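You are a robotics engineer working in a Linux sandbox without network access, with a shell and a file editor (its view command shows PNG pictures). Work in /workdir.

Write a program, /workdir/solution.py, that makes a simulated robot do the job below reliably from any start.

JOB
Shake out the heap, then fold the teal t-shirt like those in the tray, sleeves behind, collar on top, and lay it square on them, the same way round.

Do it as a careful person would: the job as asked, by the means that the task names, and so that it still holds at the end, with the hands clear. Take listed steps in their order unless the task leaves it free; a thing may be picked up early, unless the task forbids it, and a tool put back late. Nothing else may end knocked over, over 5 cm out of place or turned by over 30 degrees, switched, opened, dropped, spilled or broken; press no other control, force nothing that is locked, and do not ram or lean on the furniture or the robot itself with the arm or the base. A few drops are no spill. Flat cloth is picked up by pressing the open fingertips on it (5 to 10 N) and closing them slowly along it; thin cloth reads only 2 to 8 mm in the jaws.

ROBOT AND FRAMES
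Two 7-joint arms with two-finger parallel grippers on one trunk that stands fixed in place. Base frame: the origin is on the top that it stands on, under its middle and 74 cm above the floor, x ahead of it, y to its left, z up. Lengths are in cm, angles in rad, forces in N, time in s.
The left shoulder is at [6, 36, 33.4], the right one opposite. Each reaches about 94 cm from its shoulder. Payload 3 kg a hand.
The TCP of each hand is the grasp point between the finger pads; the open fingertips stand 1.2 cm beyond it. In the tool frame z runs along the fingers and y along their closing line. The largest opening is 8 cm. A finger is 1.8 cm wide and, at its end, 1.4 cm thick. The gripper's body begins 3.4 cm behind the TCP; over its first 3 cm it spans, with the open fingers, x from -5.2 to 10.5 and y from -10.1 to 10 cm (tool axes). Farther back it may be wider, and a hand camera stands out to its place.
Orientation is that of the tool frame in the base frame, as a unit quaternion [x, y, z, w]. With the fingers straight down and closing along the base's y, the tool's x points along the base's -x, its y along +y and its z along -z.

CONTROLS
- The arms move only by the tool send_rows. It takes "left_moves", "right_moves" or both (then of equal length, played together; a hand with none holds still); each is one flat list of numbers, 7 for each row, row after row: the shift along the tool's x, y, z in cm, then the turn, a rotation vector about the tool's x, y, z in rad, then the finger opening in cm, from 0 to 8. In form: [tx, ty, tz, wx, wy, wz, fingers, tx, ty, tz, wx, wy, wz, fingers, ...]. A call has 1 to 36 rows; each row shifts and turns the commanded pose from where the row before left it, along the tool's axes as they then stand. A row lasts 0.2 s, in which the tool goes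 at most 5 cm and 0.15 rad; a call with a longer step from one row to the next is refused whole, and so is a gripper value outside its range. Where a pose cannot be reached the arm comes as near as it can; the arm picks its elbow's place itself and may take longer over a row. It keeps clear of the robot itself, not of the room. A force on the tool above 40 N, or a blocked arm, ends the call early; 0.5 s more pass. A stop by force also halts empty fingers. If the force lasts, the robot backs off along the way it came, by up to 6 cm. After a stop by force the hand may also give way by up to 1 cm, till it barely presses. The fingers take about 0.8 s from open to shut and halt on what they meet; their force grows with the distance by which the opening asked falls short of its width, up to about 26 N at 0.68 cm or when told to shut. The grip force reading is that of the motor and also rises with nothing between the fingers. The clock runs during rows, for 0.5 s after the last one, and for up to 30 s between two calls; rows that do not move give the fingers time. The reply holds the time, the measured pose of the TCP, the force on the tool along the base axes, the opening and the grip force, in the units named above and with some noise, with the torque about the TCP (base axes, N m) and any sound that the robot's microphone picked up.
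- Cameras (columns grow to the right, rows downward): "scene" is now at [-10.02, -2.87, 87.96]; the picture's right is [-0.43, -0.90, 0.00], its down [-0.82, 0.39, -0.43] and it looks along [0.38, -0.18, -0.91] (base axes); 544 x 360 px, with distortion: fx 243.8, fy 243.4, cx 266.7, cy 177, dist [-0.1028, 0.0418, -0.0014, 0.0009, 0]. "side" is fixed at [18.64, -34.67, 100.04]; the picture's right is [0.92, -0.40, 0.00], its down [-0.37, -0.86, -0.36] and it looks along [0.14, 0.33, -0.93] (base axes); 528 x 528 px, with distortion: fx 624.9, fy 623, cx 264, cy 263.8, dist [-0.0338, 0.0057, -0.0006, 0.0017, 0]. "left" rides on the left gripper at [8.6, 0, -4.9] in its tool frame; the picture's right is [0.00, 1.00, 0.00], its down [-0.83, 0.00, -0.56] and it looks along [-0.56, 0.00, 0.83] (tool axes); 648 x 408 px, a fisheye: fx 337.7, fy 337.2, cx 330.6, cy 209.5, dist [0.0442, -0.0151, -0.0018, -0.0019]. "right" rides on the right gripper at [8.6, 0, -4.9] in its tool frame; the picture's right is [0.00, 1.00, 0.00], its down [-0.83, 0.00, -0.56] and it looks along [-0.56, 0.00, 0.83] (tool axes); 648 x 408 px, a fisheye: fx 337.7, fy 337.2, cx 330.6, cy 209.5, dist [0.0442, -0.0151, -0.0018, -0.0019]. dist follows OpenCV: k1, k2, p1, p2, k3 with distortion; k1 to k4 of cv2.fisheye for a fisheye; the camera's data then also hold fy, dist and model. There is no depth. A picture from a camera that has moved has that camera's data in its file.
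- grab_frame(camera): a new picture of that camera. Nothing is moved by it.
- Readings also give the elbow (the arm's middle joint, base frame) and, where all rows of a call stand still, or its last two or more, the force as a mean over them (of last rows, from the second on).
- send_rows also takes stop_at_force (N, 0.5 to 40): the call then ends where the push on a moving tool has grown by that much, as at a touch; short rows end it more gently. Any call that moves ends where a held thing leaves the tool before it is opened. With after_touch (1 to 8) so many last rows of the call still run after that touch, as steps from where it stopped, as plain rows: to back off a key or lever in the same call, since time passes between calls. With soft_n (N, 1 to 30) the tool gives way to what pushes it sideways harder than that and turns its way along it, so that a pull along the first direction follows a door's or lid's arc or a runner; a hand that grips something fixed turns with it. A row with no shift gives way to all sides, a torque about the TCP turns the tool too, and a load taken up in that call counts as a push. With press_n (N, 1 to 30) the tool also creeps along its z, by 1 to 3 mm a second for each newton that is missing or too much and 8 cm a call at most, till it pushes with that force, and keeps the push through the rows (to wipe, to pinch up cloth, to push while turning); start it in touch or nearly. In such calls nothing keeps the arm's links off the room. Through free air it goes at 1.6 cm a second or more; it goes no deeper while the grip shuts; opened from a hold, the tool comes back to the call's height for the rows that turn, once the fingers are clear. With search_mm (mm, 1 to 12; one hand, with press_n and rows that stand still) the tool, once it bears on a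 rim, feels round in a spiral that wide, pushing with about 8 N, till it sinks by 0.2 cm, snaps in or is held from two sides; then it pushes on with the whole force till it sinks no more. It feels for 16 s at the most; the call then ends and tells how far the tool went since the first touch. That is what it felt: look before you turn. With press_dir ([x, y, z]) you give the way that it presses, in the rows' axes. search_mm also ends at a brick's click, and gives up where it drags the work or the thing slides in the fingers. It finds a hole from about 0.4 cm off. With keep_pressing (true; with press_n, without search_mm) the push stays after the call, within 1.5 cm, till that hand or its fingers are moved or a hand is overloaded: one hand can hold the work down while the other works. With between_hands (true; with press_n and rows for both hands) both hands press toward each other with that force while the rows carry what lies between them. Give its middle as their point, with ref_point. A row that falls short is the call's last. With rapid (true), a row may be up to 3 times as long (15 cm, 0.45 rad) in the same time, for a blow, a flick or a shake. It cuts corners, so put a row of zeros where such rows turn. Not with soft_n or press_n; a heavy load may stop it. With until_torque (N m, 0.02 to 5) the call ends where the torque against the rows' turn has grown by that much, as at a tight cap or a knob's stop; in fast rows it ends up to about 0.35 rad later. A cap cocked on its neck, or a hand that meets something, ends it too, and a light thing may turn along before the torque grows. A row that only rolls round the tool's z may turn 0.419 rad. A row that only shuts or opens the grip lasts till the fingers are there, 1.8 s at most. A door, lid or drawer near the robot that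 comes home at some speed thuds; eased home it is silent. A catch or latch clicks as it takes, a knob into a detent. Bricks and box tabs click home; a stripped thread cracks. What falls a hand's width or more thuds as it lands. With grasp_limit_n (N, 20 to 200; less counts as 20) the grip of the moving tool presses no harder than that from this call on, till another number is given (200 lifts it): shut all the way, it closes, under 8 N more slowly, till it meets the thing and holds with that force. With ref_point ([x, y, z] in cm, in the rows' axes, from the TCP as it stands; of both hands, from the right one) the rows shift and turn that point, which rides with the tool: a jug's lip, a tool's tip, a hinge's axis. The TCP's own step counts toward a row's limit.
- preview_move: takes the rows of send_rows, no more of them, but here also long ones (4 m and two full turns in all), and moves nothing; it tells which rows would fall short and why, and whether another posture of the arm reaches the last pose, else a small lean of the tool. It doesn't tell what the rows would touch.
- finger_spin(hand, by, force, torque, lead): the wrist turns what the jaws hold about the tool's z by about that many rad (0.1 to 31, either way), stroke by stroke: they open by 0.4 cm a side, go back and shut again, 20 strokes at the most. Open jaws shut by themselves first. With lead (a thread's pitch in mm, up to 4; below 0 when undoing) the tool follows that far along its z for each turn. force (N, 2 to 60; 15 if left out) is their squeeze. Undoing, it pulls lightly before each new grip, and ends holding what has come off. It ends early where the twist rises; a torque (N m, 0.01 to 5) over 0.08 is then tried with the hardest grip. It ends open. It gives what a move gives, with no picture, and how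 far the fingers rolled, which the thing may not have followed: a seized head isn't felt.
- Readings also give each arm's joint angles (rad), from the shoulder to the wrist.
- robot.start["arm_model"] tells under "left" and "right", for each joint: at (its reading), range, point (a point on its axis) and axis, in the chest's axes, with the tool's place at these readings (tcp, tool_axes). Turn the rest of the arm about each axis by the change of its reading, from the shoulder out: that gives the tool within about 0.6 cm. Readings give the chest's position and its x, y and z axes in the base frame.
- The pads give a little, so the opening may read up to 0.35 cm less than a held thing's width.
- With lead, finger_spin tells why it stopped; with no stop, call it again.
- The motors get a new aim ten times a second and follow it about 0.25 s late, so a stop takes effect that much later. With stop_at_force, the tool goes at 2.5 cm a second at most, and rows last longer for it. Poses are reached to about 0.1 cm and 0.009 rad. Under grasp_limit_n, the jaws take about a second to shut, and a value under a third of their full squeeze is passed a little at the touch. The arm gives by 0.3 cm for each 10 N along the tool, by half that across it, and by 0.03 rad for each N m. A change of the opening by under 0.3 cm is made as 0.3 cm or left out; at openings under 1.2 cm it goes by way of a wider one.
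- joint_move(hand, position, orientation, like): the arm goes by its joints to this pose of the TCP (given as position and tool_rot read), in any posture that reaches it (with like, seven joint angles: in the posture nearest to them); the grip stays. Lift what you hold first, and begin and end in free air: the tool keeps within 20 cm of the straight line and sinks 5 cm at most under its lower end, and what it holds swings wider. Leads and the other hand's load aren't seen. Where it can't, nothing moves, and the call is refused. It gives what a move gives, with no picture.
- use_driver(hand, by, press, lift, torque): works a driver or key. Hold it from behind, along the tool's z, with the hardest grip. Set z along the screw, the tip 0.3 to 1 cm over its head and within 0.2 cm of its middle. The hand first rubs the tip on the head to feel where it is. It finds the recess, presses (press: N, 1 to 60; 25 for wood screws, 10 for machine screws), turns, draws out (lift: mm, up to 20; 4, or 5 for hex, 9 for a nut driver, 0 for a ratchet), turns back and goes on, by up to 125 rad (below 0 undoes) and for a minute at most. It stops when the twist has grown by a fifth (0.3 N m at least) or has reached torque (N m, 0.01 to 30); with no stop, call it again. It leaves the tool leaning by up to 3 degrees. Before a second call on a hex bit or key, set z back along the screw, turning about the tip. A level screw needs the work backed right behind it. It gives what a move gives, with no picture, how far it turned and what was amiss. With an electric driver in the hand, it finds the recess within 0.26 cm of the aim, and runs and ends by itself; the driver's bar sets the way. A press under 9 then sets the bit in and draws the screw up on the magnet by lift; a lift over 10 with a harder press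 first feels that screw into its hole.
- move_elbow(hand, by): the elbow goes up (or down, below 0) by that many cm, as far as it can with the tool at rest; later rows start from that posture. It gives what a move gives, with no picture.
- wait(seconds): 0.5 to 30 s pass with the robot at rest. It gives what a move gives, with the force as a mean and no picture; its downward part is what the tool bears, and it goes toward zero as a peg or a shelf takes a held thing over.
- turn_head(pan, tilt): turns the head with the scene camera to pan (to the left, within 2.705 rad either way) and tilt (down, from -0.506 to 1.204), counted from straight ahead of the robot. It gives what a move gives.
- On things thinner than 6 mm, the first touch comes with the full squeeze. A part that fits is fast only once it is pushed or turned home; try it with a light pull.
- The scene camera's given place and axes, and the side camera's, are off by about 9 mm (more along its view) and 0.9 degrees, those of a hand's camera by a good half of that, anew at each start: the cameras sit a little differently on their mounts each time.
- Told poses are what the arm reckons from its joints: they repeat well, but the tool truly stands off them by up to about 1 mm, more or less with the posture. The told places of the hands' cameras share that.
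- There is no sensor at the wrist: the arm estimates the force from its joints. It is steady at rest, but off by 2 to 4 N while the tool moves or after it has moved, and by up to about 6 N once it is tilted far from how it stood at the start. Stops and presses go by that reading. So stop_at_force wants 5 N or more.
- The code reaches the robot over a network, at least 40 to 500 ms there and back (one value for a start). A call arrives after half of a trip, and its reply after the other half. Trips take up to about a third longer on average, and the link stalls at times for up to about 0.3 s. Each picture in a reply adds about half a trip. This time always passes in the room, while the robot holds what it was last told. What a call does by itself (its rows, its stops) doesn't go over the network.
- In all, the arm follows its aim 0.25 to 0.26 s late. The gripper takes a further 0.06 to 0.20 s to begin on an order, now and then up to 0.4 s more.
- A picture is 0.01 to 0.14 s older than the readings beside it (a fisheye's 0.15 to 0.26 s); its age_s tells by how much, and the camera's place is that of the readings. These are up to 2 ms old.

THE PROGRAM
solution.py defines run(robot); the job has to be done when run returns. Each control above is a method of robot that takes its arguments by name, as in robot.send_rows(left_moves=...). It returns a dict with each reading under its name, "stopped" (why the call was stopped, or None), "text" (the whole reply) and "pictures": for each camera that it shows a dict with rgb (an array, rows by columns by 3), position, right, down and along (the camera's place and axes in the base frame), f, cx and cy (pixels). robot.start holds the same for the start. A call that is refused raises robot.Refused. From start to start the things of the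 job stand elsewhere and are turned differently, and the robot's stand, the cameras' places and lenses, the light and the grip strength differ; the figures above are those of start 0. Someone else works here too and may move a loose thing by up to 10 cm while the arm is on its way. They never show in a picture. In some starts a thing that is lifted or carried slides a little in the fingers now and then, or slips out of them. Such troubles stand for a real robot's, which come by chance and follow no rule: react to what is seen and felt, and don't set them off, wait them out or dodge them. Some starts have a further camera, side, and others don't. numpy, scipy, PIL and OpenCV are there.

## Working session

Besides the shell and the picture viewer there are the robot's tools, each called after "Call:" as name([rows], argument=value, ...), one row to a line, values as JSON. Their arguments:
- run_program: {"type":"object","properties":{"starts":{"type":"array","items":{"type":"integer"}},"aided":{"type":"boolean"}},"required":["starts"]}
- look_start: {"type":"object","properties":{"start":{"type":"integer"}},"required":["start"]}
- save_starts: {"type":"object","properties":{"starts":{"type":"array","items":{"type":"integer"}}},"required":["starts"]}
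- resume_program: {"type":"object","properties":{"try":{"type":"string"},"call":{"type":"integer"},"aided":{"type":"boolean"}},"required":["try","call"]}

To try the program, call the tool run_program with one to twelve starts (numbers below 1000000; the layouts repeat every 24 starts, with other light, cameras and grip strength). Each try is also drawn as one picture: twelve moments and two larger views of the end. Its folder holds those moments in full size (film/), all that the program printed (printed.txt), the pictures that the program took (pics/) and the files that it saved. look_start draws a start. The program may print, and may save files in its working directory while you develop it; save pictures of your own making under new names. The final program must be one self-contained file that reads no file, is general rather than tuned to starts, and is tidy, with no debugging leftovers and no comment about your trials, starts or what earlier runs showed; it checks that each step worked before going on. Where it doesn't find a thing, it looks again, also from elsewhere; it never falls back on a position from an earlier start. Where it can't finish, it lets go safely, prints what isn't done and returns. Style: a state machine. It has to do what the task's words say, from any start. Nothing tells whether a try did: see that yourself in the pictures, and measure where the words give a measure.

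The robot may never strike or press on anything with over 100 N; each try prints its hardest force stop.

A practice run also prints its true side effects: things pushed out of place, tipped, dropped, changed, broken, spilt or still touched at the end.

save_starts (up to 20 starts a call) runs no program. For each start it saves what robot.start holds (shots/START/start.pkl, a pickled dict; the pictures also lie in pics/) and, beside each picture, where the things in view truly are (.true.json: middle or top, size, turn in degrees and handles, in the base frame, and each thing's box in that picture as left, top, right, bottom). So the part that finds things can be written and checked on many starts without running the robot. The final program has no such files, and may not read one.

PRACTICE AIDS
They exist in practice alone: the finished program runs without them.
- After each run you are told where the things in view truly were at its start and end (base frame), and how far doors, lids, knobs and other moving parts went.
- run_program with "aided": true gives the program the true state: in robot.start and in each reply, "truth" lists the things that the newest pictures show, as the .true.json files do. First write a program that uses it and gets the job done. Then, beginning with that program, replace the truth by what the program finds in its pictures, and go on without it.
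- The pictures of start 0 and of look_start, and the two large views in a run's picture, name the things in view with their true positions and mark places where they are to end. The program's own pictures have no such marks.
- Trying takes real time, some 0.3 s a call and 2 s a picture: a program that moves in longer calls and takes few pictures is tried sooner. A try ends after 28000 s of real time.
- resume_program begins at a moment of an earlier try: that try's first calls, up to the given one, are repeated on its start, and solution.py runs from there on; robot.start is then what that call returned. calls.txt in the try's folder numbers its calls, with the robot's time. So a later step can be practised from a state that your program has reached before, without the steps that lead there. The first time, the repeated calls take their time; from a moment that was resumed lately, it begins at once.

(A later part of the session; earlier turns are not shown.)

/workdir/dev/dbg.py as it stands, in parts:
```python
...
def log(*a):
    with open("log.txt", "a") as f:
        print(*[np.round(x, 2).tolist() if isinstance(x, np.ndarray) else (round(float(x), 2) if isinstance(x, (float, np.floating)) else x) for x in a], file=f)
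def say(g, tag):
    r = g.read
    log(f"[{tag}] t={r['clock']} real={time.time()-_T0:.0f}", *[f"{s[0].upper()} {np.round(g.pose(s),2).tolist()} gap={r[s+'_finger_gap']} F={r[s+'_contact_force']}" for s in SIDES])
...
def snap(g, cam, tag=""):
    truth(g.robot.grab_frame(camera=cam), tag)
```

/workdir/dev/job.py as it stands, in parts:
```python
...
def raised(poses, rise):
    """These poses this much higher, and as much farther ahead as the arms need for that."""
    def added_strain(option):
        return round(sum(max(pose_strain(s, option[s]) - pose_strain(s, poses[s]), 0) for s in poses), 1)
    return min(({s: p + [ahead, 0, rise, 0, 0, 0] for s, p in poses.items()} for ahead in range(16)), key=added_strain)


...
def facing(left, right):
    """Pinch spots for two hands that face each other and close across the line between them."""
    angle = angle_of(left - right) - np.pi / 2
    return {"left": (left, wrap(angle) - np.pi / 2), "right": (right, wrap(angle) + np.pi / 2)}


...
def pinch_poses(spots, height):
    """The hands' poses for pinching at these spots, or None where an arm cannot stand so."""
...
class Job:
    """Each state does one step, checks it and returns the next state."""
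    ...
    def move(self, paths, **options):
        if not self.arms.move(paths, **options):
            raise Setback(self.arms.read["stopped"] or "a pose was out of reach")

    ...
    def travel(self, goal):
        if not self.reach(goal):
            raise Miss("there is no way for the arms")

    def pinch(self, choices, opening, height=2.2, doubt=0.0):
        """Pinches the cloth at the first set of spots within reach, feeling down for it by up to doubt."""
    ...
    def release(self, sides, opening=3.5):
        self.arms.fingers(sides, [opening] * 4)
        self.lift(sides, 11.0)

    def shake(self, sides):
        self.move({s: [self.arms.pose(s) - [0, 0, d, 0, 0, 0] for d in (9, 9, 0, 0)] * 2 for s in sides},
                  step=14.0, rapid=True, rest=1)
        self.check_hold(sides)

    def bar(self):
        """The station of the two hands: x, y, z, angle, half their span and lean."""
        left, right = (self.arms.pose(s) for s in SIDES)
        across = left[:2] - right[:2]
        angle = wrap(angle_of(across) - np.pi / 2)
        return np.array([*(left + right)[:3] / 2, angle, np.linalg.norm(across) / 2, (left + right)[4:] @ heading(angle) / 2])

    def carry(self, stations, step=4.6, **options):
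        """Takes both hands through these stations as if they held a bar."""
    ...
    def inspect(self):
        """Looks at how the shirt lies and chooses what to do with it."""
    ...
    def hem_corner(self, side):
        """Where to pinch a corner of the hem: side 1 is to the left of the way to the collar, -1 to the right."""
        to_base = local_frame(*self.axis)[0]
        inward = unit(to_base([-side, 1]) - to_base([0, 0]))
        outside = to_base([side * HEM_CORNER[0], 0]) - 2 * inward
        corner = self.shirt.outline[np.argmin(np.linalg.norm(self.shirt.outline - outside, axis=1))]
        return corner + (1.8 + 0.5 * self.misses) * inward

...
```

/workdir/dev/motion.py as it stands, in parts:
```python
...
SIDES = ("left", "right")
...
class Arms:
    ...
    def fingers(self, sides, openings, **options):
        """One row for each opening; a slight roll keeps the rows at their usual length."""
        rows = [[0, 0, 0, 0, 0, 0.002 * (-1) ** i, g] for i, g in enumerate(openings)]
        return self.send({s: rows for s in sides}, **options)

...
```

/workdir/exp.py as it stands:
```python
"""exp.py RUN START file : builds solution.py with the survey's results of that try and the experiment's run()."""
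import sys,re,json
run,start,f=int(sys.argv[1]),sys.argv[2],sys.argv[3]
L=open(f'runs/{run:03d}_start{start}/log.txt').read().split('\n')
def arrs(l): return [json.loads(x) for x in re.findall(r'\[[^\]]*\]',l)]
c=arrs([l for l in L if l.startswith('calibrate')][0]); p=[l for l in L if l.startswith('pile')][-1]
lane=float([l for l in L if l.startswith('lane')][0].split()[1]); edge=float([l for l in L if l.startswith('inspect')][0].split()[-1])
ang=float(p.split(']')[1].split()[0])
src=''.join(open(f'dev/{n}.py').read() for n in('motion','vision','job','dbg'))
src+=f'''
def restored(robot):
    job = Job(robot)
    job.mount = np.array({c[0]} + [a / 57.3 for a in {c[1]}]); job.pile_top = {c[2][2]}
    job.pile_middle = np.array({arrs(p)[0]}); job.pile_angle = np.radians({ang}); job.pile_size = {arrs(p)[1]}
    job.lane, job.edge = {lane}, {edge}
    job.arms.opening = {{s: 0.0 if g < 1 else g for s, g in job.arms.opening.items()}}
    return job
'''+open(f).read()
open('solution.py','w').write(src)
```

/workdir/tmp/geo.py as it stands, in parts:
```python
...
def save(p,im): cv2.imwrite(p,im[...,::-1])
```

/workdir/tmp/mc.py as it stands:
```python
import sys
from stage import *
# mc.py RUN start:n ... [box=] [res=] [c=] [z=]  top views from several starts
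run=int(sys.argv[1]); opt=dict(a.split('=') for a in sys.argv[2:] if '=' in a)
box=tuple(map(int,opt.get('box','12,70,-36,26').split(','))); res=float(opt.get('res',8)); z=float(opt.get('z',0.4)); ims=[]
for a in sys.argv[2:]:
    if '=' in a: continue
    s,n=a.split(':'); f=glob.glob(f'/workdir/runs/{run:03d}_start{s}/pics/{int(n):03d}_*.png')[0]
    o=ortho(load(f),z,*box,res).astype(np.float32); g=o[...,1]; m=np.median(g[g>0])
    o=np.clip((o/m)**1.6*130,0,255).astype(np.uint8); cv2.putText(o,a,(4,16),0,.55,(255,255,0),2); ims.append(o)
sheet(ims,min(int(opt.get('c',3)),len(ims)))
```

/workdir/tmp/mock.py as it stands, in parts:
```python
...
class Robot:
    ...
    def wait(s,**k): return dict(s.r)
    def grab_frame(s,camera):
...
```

View /workdir/tmp/o.png

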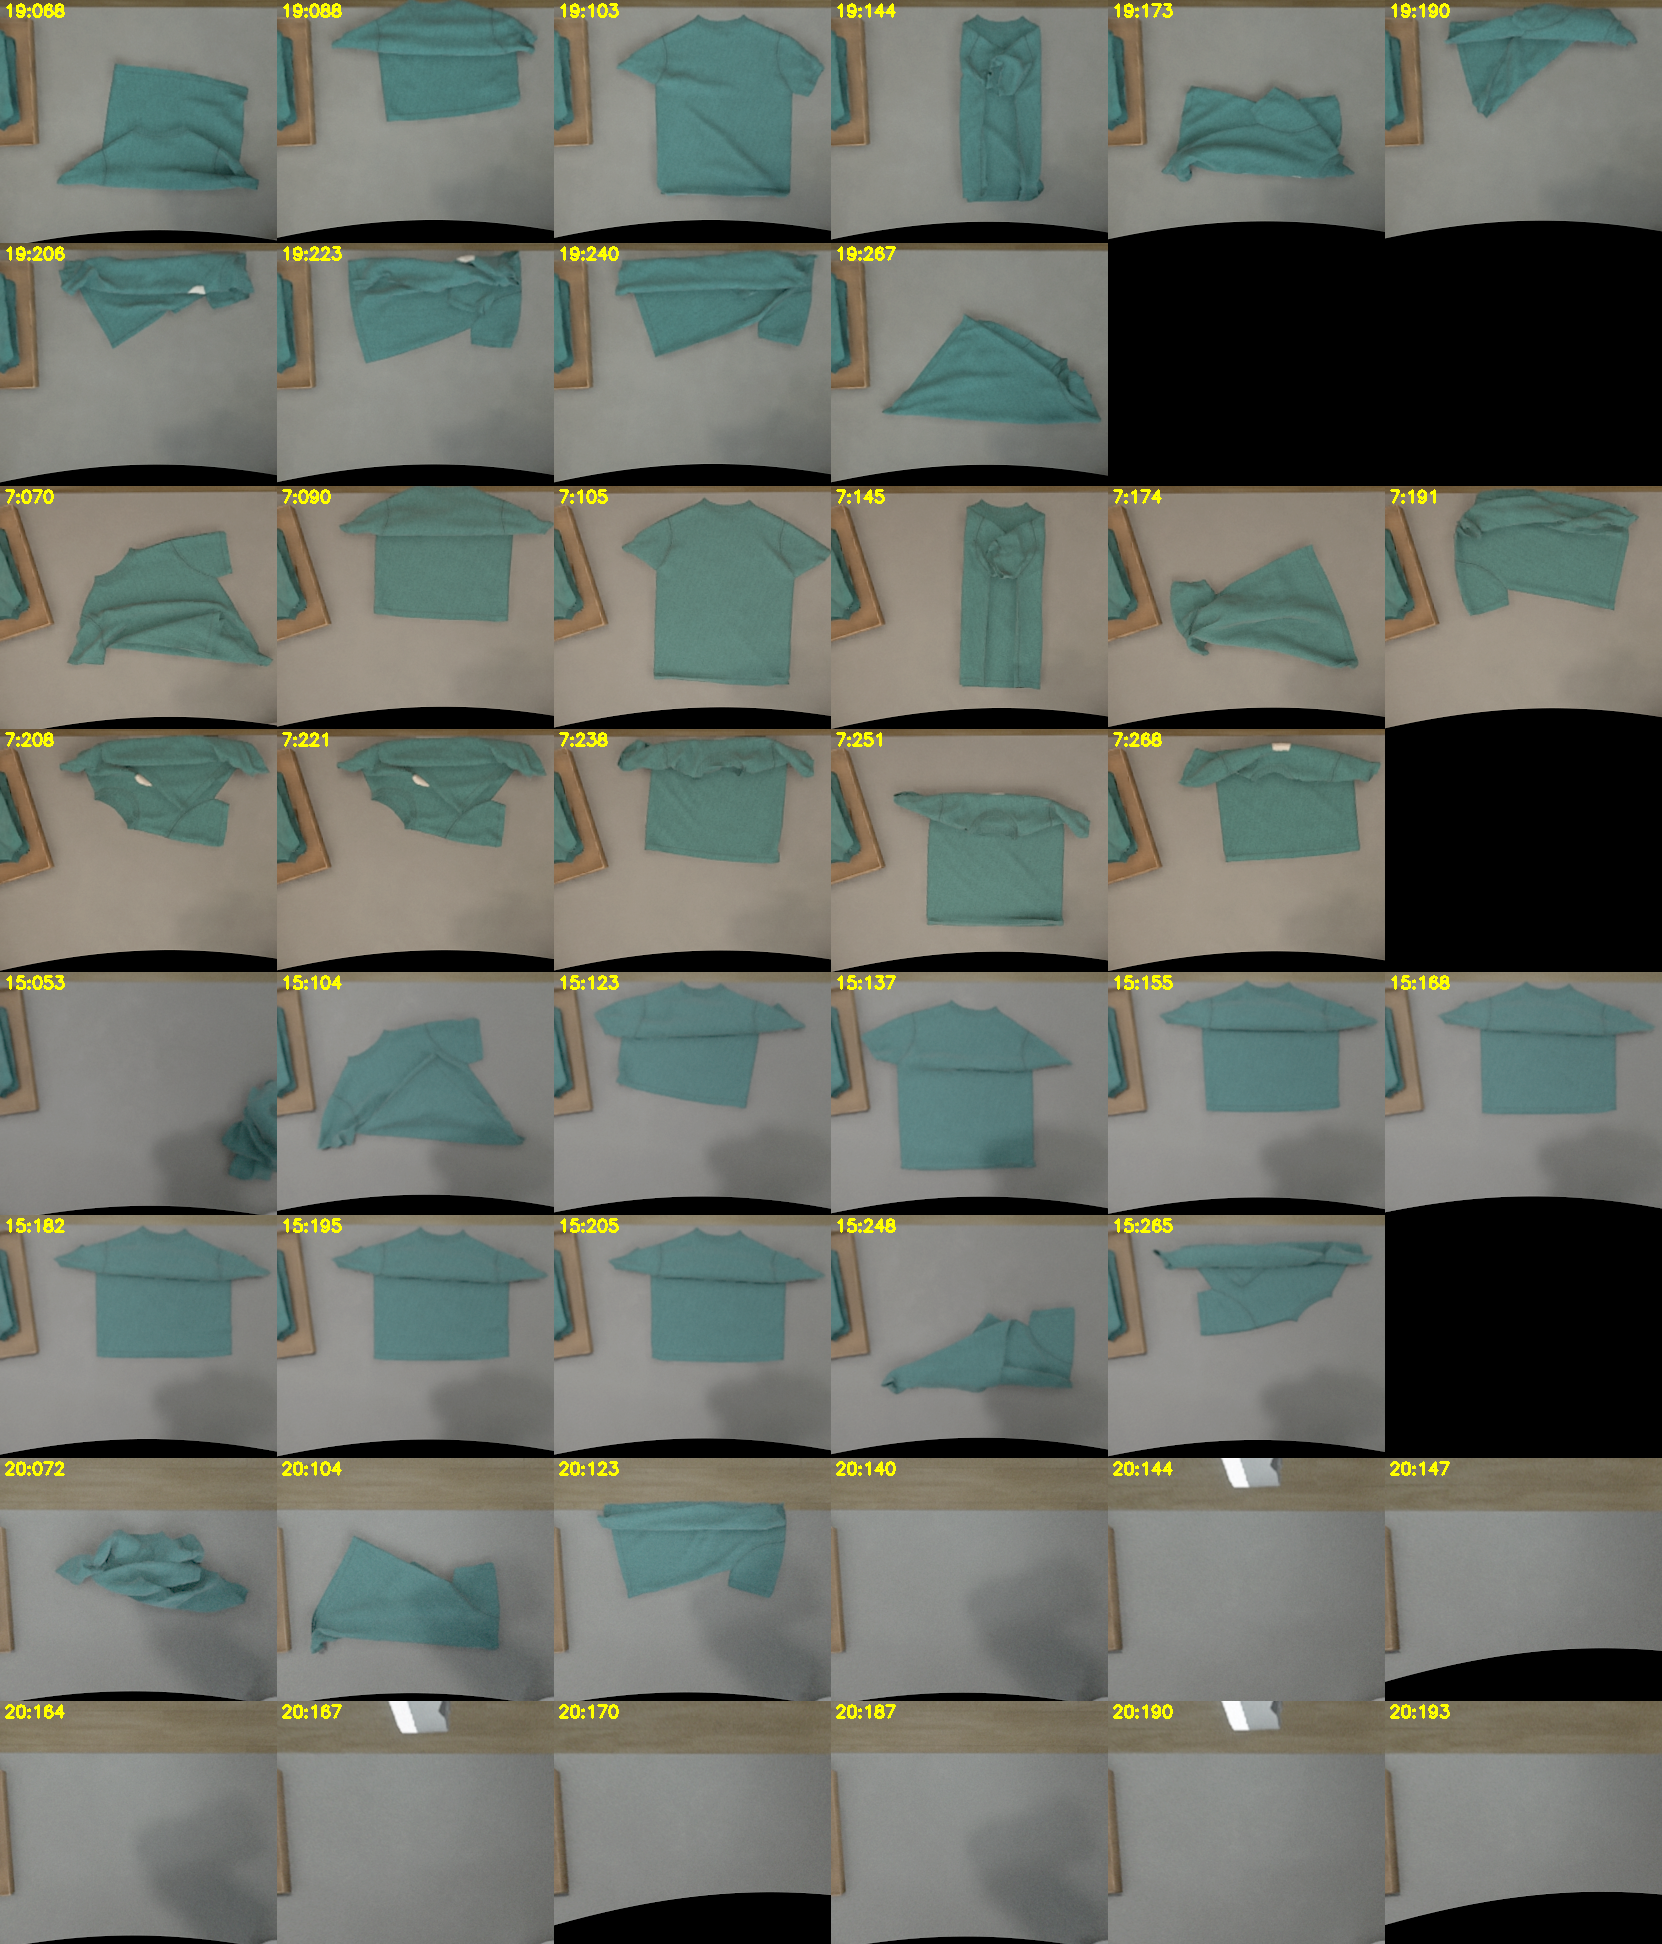

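```bash
cd /workdir && grep -n "calibrate" runs/035_start15/log.txt; awk '/STATE inspect\] t=235.5/,/STATE shake_out\] t=314/' runs/035_start15/log.txt | grep "TRUTH\|pinched\|^inspect" | cut -c1-230; echo; awk '/STATE inspect\] t=108.4/,/STATE fold_left/' runs/035_start1/log.txt | grep "TRUTH\|pinched\|^inspect" | cut -c1-230; sed -n 153,158p runs/035_start15/calls.txt;  sed -n 236,240p runs/035_start7/calls.txt; ls ex
```

```text
13:calibrate [0.44, 0.56, 0.33] [0.19, 0.39, -0.23] [53.45, 36.66, 3.77] [-0.01, -0.03, 0.24, 0.0, 0.07, -0.88, -0.11, 0.81]
  TRUTH  {'centre': [55.0, -7.7, 0.7], 'top_z': 2.9, 'own_corners': [[38.2, -24.5, 0.2], [37.0, 7.1, 0.2], [60.1, 17.6, 0.8], [59.1, -32.0, 1.2]], 'neck': [66.6, -7.3, 0.2], 'lies_open': 0.68}
inspect area 992.84 cut False hem [37.24, -8.3] 1.19 0.4 motif 0.0 edge 68.0
[pinched] t=253.7 real=1142 L [38.96, 5.75, 1.5, -1.55, 0.0, 0.0] gap=0.0 F=[-1.2, 2.2, 7.0] R [39.65, -22.25, 1.47, 1.6, 0.0, 0.0] gap=0.23 F=[0.6, -1.6, 10.5]
  TRUTH  {'centre': [54.4, -7.9, 0.7], 'top_z': 2.7, 'own_corners': [[37.5, -24.6, 0.2], [36.5, 7.6, 0.2], [60.1, 17.2, 0.8], [57.8, -32.2, 0.8]], 'neck': [66.2, -7.8, 0.2], 'lies_open': 0.68}
inspect area 999.4 cut False hem [36.62, -8.24] 0.79 0.37 motif 0.0 edge 68.0
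[pinched] t=277.6 real=1228 L [38.63, 5.59, 1.48, -1.55, 0.0, -0.01] gap=0.0 F=[-2.4, 1.3, 7.8] R [39.35, -21.92, 1.49, 1.59, 0.0, -0.0] gap=0.55 F=[-0.4, -2.1, 5.5]
  TRUTH  {'centre': [54.1, -8.0, 0.7], 'top_z': 2.7, 'own_corners': [[37.0, -24.7, 0.2], [36.4, 7.7, 0.2], [60.1, 17.0, 0.8], [57.3, -32.3, 0.8]], 'neck': [65.9, -8.1, 0.2], 'lies_open': 0.69}
inspect area 995.32 cut False hem [36.41, -8.26] 0.69 0.39 motif 0.0 edge 68.0
[pinched] t=301.6 real=1292 L [38.83, 5.38, 1.47, -1.56, 0.0, -0.0] gap=0.0 F=[-1.2, 1.1, 7.0] R [39.44, -21.83, 1.5, 1.59, 0.0, 0.0] gap=0.23 F=[1.0, 1.2, 5.3]
  TRUTH  {'centre': [53.6, -8.2, 0.7], 'top_z': 2.7, 'own_corners': [[36.5, -24.7, 0.2], [35.9, 7.7, 0.2], [59.9, 16.7, 0.8], [56.6, -32.5, 0.8]], 'neck': [65.5, -8.3, 0.2], 'lies_open': 0.69}
inspect area 1000.2 cut False hem [35.84, -8.43] 0.96 0.39 motif 0.0 edge 68.0

  TRUTH  {'centre': [54.0, -4.1, 0.7], 'top_z': 2.9, 'own_corners': [[34.8, -19.6, 0.2], [36.2, 12.2, 0.4], [57.4, 18.7, 1.1], [57.7, -28.5, 1.3]], 'neck': [64.5, -4.1, -2.7], 'lies_open': 0.68}
inspect area 979.08 cut False hem [35.4, -3.39] -2.3 0.4 motif 0.0 edge 63.8
[pinched] t=125.6 real=560 L [37.93, 10.27, 1.52, -1.62, 0.0, -0.0] gap=0.21 F=[1.3, -0.4, 7.1] R [36.47, -17.8, 1.45, 1.52, -0.0, 0.0] gap=0.0 F=[-2.5, -0.6, 6.8]
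  TRUTH  {'centre': [53.8, -3.9, 0.7], 'top_z': 2.9, 'own_corners': [[35.5, -19.9, 0.2], [35.5, 12.2, 0.2], [57.3, 18.8, 1.1], [57.7, -28.2, 1.3]], 'neck': [64.3, -3.9, -2.7], 'lies_open': 0.68}
inspect area 979.28 cut False hem [35.37, -3.51] -1.66 0.42 motif 0.0 edge 63.6
[pinched] t=147.7 real=644 L [37.7, 10.14, 1.51, -1.58, 0.0, -0.0] gap=0.52 F=[-0.4, -1.1, 5.8] R [37.43, -17.63, 1.48, 1.56, 0.01, -0.0] gap=0.29 F=[1.7, -0.3, 6.6]
  TRUTH  {'centre': [42.5, -3.9, 0.4], 'top_z': 2.2, 'own_corners': [[20.4, -20.2, 0.3], [23.1, 12.0, 0.2], [51.6, 19.4, 0.1], [52.9, -27.8, 0.5]], 'neck': [62.2, -3.4, 0.2], 'lies_open': 0.96}
inspect area 1423.88 cut False hem [20.91, -3.48] -2.79 0.45 motif 0.0 edge 62.8
153 304.1 s send_rows
154 306.2 s send_rows
155 307.7 s send_rows
156 309.8 s joint_move
157 313.2 s joint_move
158 314.5 s wait
a1.py
b1.py
b2.py
b3.py
c1.py
c2.py
d1.py
d2.py
d3.py
```

```bash
cd /workdir && grep -n " 242.[0-9] s\| 243.[0-9] s" runs/035_start15/calls.txt; grep " 373.[0-9] s" runs/035_start7/calls.txt; grep " 133.[0-9] s" runs/035_start5/calls.txt
python3 - <<'EOF'
s=open('/workdir/exp.py').read()
s=s.replace("    job.lane, job.edge = {lane}, {edge}\n","    job.lane, job.edge = {lane}, {edge}\n    job.pile_print = job.pile_middle + {arrs(p)[2]}\n    if 'left_position' not in robot.start: robot.start = robot.wait(seconds=0.5)\n")
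s=s.replace("    job = Job(robot)\n","    if 'left_position' not in robot.start: robot.start = robot.wait(seconds=0.5)\n    job = Job(robot)\n")
open('/workdir/exp.py','w').write(s)
EOF
cat > ex/h1.py <<'EOF'
def run(robot):
    job = restored(robot); A = job.arms
    job.inspect()
    job.misses = 2
    job.pinch([facing(job.hem_corner(1), job.hem_corner(-1))], 4.2)
    x, y, _, angle, half, _ = job.bar(); lane = job.lane
    def go(track, rest=1, step=4.6, tag=True):
        job.carry([(x, lane, z, 0, half, 0) for x, z in track], step, rest=rest)
        if tag: snap(A, "left", str(track[-1]))
    n = job.near
    go([(x + 5, 14), (x + 12, 30), (n + 36, 48)])
    job.shake(SIDES)
    go([(n + 46, 47)], 3)
    go([(n + 42, 40), (n + 11, 11), (n + 4.5, 3), (n + 2.5, 2.8)], step=4.0)
    job.release(SIDES, 3.5)
    log("next", job.inspect().__name__)
EOF
python3 exp.py 35 7 ex/h1.py
```

```text
122:122 242.7 s wait
123:123 243.0 s grab_frame
197 373.8 s wait
63 133.3 s wait
64 133.6 s grab_frame
```

Call:
resume_program(try="035_start7", call=197, aided=true)

```text
start 7: the program ran to its end; ended at 412 s after 20 calls; force stops 1, the hardest at 40 N; side effects: none; picture: runs/036_start7/film.png
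truly, at the start (base frame, cm): teal t-shirt middle [30.0, -22.2, 3.2], its own corners (two of the hem, then the upper outer ends) [[37.7, -24.0, 0.1], [30.5, -22.7, 0.1], [28.0, -11.4, 0.1], [33.1, -31.1, 0.1]], the middle of its top edge [22.5, -17.6, 0.5], 21% lying open
truly, at the end (base frame, cm): teal t-shirt middle [30.1, -11.7, 1.5], its own corners (two of the hem, then the upper outer ends) [[37.9, 8.4, 0.2], [28.9, -11.6, 0.1], [34.3, -30.0, 1.3], [25.4, 6.6, 1.5]], the middle of its top edge [30.9, -14.6, 0.2], 37% lying open
```

```bash
cd /workdir && cut -c1-250 runs/036_start7/log.txt; ls runs/036_start7/pics | grep png
```

```text
  TRUTH  {'centre': [49.8, 7.9, 1.8], 'top_z': 6.7, 'own_corners': [[29.4, 11.7, 0.2], [52.4, 3.0, 0.1], [62.8, 9.6, 6.2], [31.8, 4.2, 0.1]], 'neck': [52.3, 8.4, 0.4], 'lies_open': 0.33}
inspect area 501.4 cut False hem [47.04, 1.05] 90.87 0.97 motif 0.0 edge 68.0
[pinched] t=387.1 real=1092 L [34.8, 4.23, 1.59, 0.06, 0.0, -0.0] gap=0.41 F=[0.1, 1.9, 6.9] R [61.74, 6.11, 2.23, 3.21, 0.01, 0.0] gap=0.81 F=[0.2, 3.4, 7.5]
  TRUTH (np.float64(59.0), 48) {'centre': [59.7, -11.6, 42.2], 'top_z': 49.2, 'own_corners': [[57.8, 6.2, 35.2], [54.5, -13.0, 36.0], [61.6, -26.2, 37.2], [58.7, 6.3, 47.5]], 'neck': [58.8, -15.0, 38.5], 'lies_open': 0.2}
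  TRUTH (np.float64(69.0), 47) {'centre': [69.6, -11.7, 41.3], 'top_z': 48.2, 'own_corners': [[67.0, 5.1, 33.3], [64.7, -12.6, 35.1], [71.3, -26.2, 36.2], [68.7, 6.3, 46.9]], 'neck': [68.4, -14.9, 37.3], 'lies_open': 0.2}
  TRUTH (np.float64(25.5), 2.8) {'centre': [29.7, -11.7, 1.5], 'top_z': 4.6, 'own_corners': [[38.0, 8.3, 0.2], [28.9, -11.6, 0.1], [33.9, -28.5, 2.0], [25.0, 6.2, 2.8]], 'neck': [30.7, -14.7, 0.2], 'lies_open': 0.35}
  TRUTH  {'centre': [30.1, -11.7, 1.5], 'top_z': 5.3, 'own_corners': [[37.9, 8.4, 0.2], [28.9, -11.6, 0.1], [34.3, -30.0, 1.3], [25.4, 6.6, 1.5]], 'neck': [30.9, -14.6, 0.2], 'lies_open': 0.37}
inspect area 540.8 cut False hem [23.12, -8.91] -2.25 1.01 motif 0.0 edge 68.0
next shake_out
239_left.png
247_left.png
250_left.png
252_left.png
259_left.png
```

```bash
cd /workdir && python3 exp.py 35 5 ex/h1.py
```

```text
(no output)
```

Call:
resume_program(try="035_start5", call=63, aided=true)

```text
start 5: the program crashed; ended at 147 s after 7 calls; force stops 0; side effects: shop tee is still touched; picture: runs/037_start5/film.png
truly, at the start (base frame, cm): teal t-shirt middle [27.4, -26.2, 3.2], its own corners (two of the hem, then the upper outer ends) [[35.3, -26.9, 0.1], [28.0, -26.6, 0.1], [23.9, -15.7, 0.1], [31.7, -34.6, 0.1]], the middle of its top edge [19.4, -22.7, 0.5], 20% lying open
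truly, at the end (base frame, cm): teal t-shirt middle [53.2, -2.5, 0.6], its own corners (two of the hem, then the upper outer ends) [[34.8, -18.4, 0.3], [37.3, 13.1, 0.1], [57.2, 20.8, 1.1], [58.3, -27.0, 1.3]], the middle of its top edge [65.0, -2.2, -2.4], 68% lying open; folded teal t-shirt middle [39.8, 39.1, 1.4], turned 91.0 degrees; t-shirt tray middle [40.5, 39.2, 1.2], turned 92.0 degrees; folded teal t-shirt middle [41.0, 39.7, 3.5], turned 94.0 degrees
Traceback (most recent call last):
  File "solution.py", line 1050, in run
    job.pinch([facing(job.hem_corner(1), job.hem_corner(-1))], 4.2)
    ~~~~~~~~~^^^^^^^^^^^^^^^^^^^^^^^^^^^^^^^^^^^^^^^^^^^^^^^^^^^^^^
  File "solution.py", line 532, in pinch
    raise Miss("the pinch caught no cloth")
<run_path>.Miss: the pinch caught no cloth
```

```bash
cd /workdir && cut -c1-250 runs/037_start5/log.txt; cd tmp; python3 mc.py 37 $(ls ../runs/037_start5/pics | grep png | sed -n '1p;$p' | cut -c1-3 | sed 's/^/5:/') res=9
```

```text
  TRUTH  {'centre': [53.7, -2.9, 0.6], 'top_z': 2.7, 'own_corners': [[34.4, -18.1, 0.6], [36.1, 13.2, 0.2], [57.8, 20.1, 0.9], [58.1, -27.6, 1.3]], 'neck': [65.1, -2.9, -2.8], 'lies_open': 0.69}
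inspect area 996.08 cut False hem [34.85, -2.08] -3.17 0.38 motif 0.0 edge 63.6
tips [[24.83, 21.23], [24.83, 24.23]]
[pinched] t=146.4 real=336 L [38.2, 10.97, 1.5, -1.63, 0.0, 0.0] gap=0.51 F=[0.1, -0.4, 7.2] R [36.71, -15.65, 1.51, 1.52, -0.0, 0.01] gap=0.0 F=[-0.5, 0.3, 6.0]
```

View /workdir/tmp/o.png

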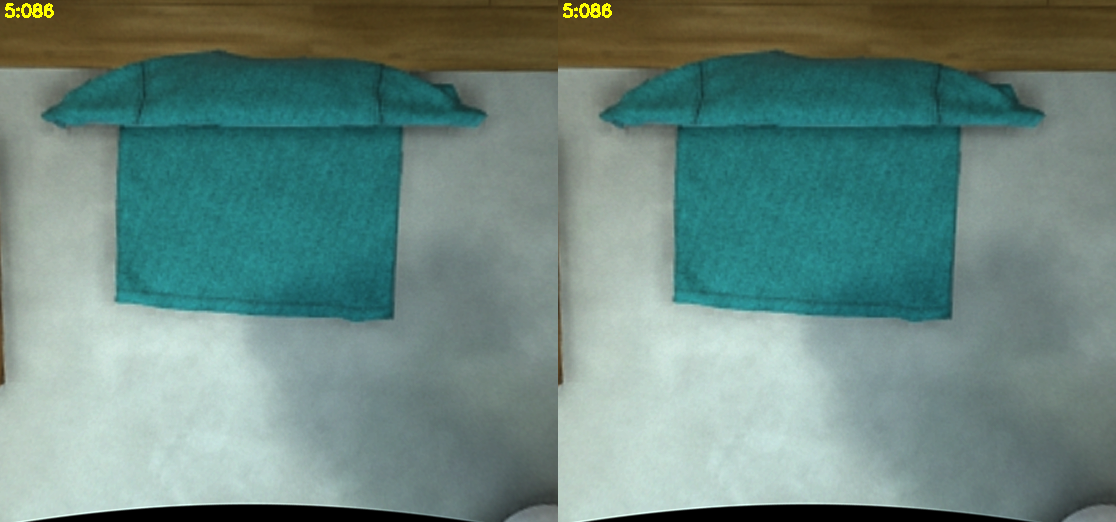

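```bash
cd /workdir && cat > ex/p1.py <<'EOF'
def run(robot):
    job = restored(robot); A = job.arms
    spots = facing(np.array([38.2, 10.97]), np.array([36.71, -15.65]))
    low = pinch_poses(spots, 2.2)
    job.travel(raised(low, 12.0))
    job.move({s: [raised(low, 3.0)[s], low[s]] for s in SIDES}, step=3.5, opening=4.2)
    for ops in ([4.2] * 3, [3.5, 2.8], [2.1, 1.4], [0.7, 0, 0, 0]):
        A.fingers(SIDES, ops, press_n=7); say(A, str(ops)); snap(A, "right"); robot.grab_frame(camera="left")
EOF
python3 exp.py 35 5 ex/p1.py
```

```text
(no output)
```

Call:
resume_program(try="035_start5", call=63, aided=true)

```text
start 5: the program ran to its end; ended at 152 s after 15 calls; force stops 0; side effects: shop tee is still touched; picture: runs/038_start5/film.png
truly, at the start (base frame, cm): teal t-shirt middle [27.4, -26.2, 3.2], its own corners (two of the hem, then the upper outer ends) [[35.3, -26.9, 0.1], [28.0, -26.6, 0.1], [23.9, -15.7, 0.1], [31.7, -34.6, 0.1]], the middle of its top edge [19.4, -22.7, 0.5], 20% lying open
truly, at the end (base frame, cm): teal t-shirt middle [53.1, -2.8, 0.6], its own corners (two of the hem, then the upper outer ends) [[36.2, -18.2, 0.5], [36.8, 12.7, 0.1], [57.8, 20.2, 1.0], [58.0, -27.5, 1.2]], the middle of its top edge [65.0, -2.9, -2.4], 67% lying open; folded teal t-shirt middle [39.8, 39.1, 1.4], turned 91.0 degrees; t-shirt tray middle [40.5, 39.2, 1.2], turned 92.0 degrees; folded teal t-shirt middle [41.0, 39.7, 3.5], turned 94.0 degrees
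```

```bash
cd /workdir && cut -c1-250 runs/038_start5/log.txt; python3 -c "
from PIL import Image
import glob
ims=[Image.open(f).crop((130,170,530,408)) for k in ('right','left') for f in sorted(glob.glob(f'runs/038_start5/pics/*{k}.png'))]
W,H=ims[0].size
o=Image.new('RGB',(W*4,H*2))
for i,im in enumerate(ims): o.paste(im,((i%4)*W,(i//4)*H))
o.save('tmp/o.png')"
```

```text
[[4.2, 4.2, 4.2]] t=142.5 real=12 L [38.23, 10.99, 1.74, -1.63, 0.01, 0.0] gap=4.21 F=[1.1, -0.3, 1.0] R [36.72, -15.72, 1.84, 1.52, -0.0, -0.0] gap=4.21 F=[0.6, 0.5, 1.3]
  TRUTH  {'centre': [53.7, -2.9, 0.6], 'top_z': 2.7, 'own_corners': [[34.4, -18.1, 0.3], [36.1, 13.2, 0.1], [57.8, 20.1, 0.9], [58.1, -27.6, 1.3]], 'neck': [65.1, -2.9, -2.8], 'lies_open': 0.69}
[[3.5, 2.8]] t=145.3 real=23 L [38.23, 11.01, 1.53, -1.63, 0.01, -0.0] gap=2.85 F=[1.6, -1.0, 3.8] R [36.74, -15.71, 1.62, 1.52, -0.0, -0.0] gap=2.85 F=[0.2, 0.2, 2.1]
  TRUTH  {'centre': [53.6, -2.9, 0.6], 'top_z': 2.7, 'own_corners': [[34.7, -18.3, 0.4], [36.5, 13.2, 0.1], [57.8, 20.1, 0.9], [58.1, -27.6, 1.3]], 'neck': [65.1, -2.9, -2.8], 'lies_open': 0.69}
[[2.1, 1.4]] t=148.3 real=35 L [38.19, 10.92, 1.52, -1.63, 0.01, 0.0] gap=1.44 F=[1.8, 0.5, 4.3] R [36.76, -15.76, 1.53, 1.51, 0.0, 0.0] gap=1.29 F=[0.3, 0.4, 3.8]
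  TRUTH  {'centre': [53.2, -2.8, 0.6], 'top_z': 2.6, 'own_corners': [[35.4, -18.2, 0.7], [36.7, 12.7, 0.1], [57.8, 20.3, 1.0], [58.0, -27.5, 1.2]], 'neck': [65.0, -2.9, -2.5], 'lies_open': 0.68}
[[0.7, 0, 0, 0]] t=151.0 real=48 L [38.29, 10.89, 1.52, -1.63, 0.01, 0.01] gap=0.39 F=[1.5, -0.5, 6.2] R [36.8, -15.71, 1.51, 1.51, 0.0, 0.0] gap=0.35 F=[-0.1, 0.3, 8.3]
  TRUTH  {'centre': [53.1, -2.8, 0.6], 'top_z': 2.6, 'own_corners': [[36.2, -18.2, 0.5], [36.8, 12.7, 0.1], [57.8, 20.2, 1.0], [58.0, -27.5, 1.2]], 'neck': [65.0, -2.9, -2.4], 'lies_open': 0.67}
```

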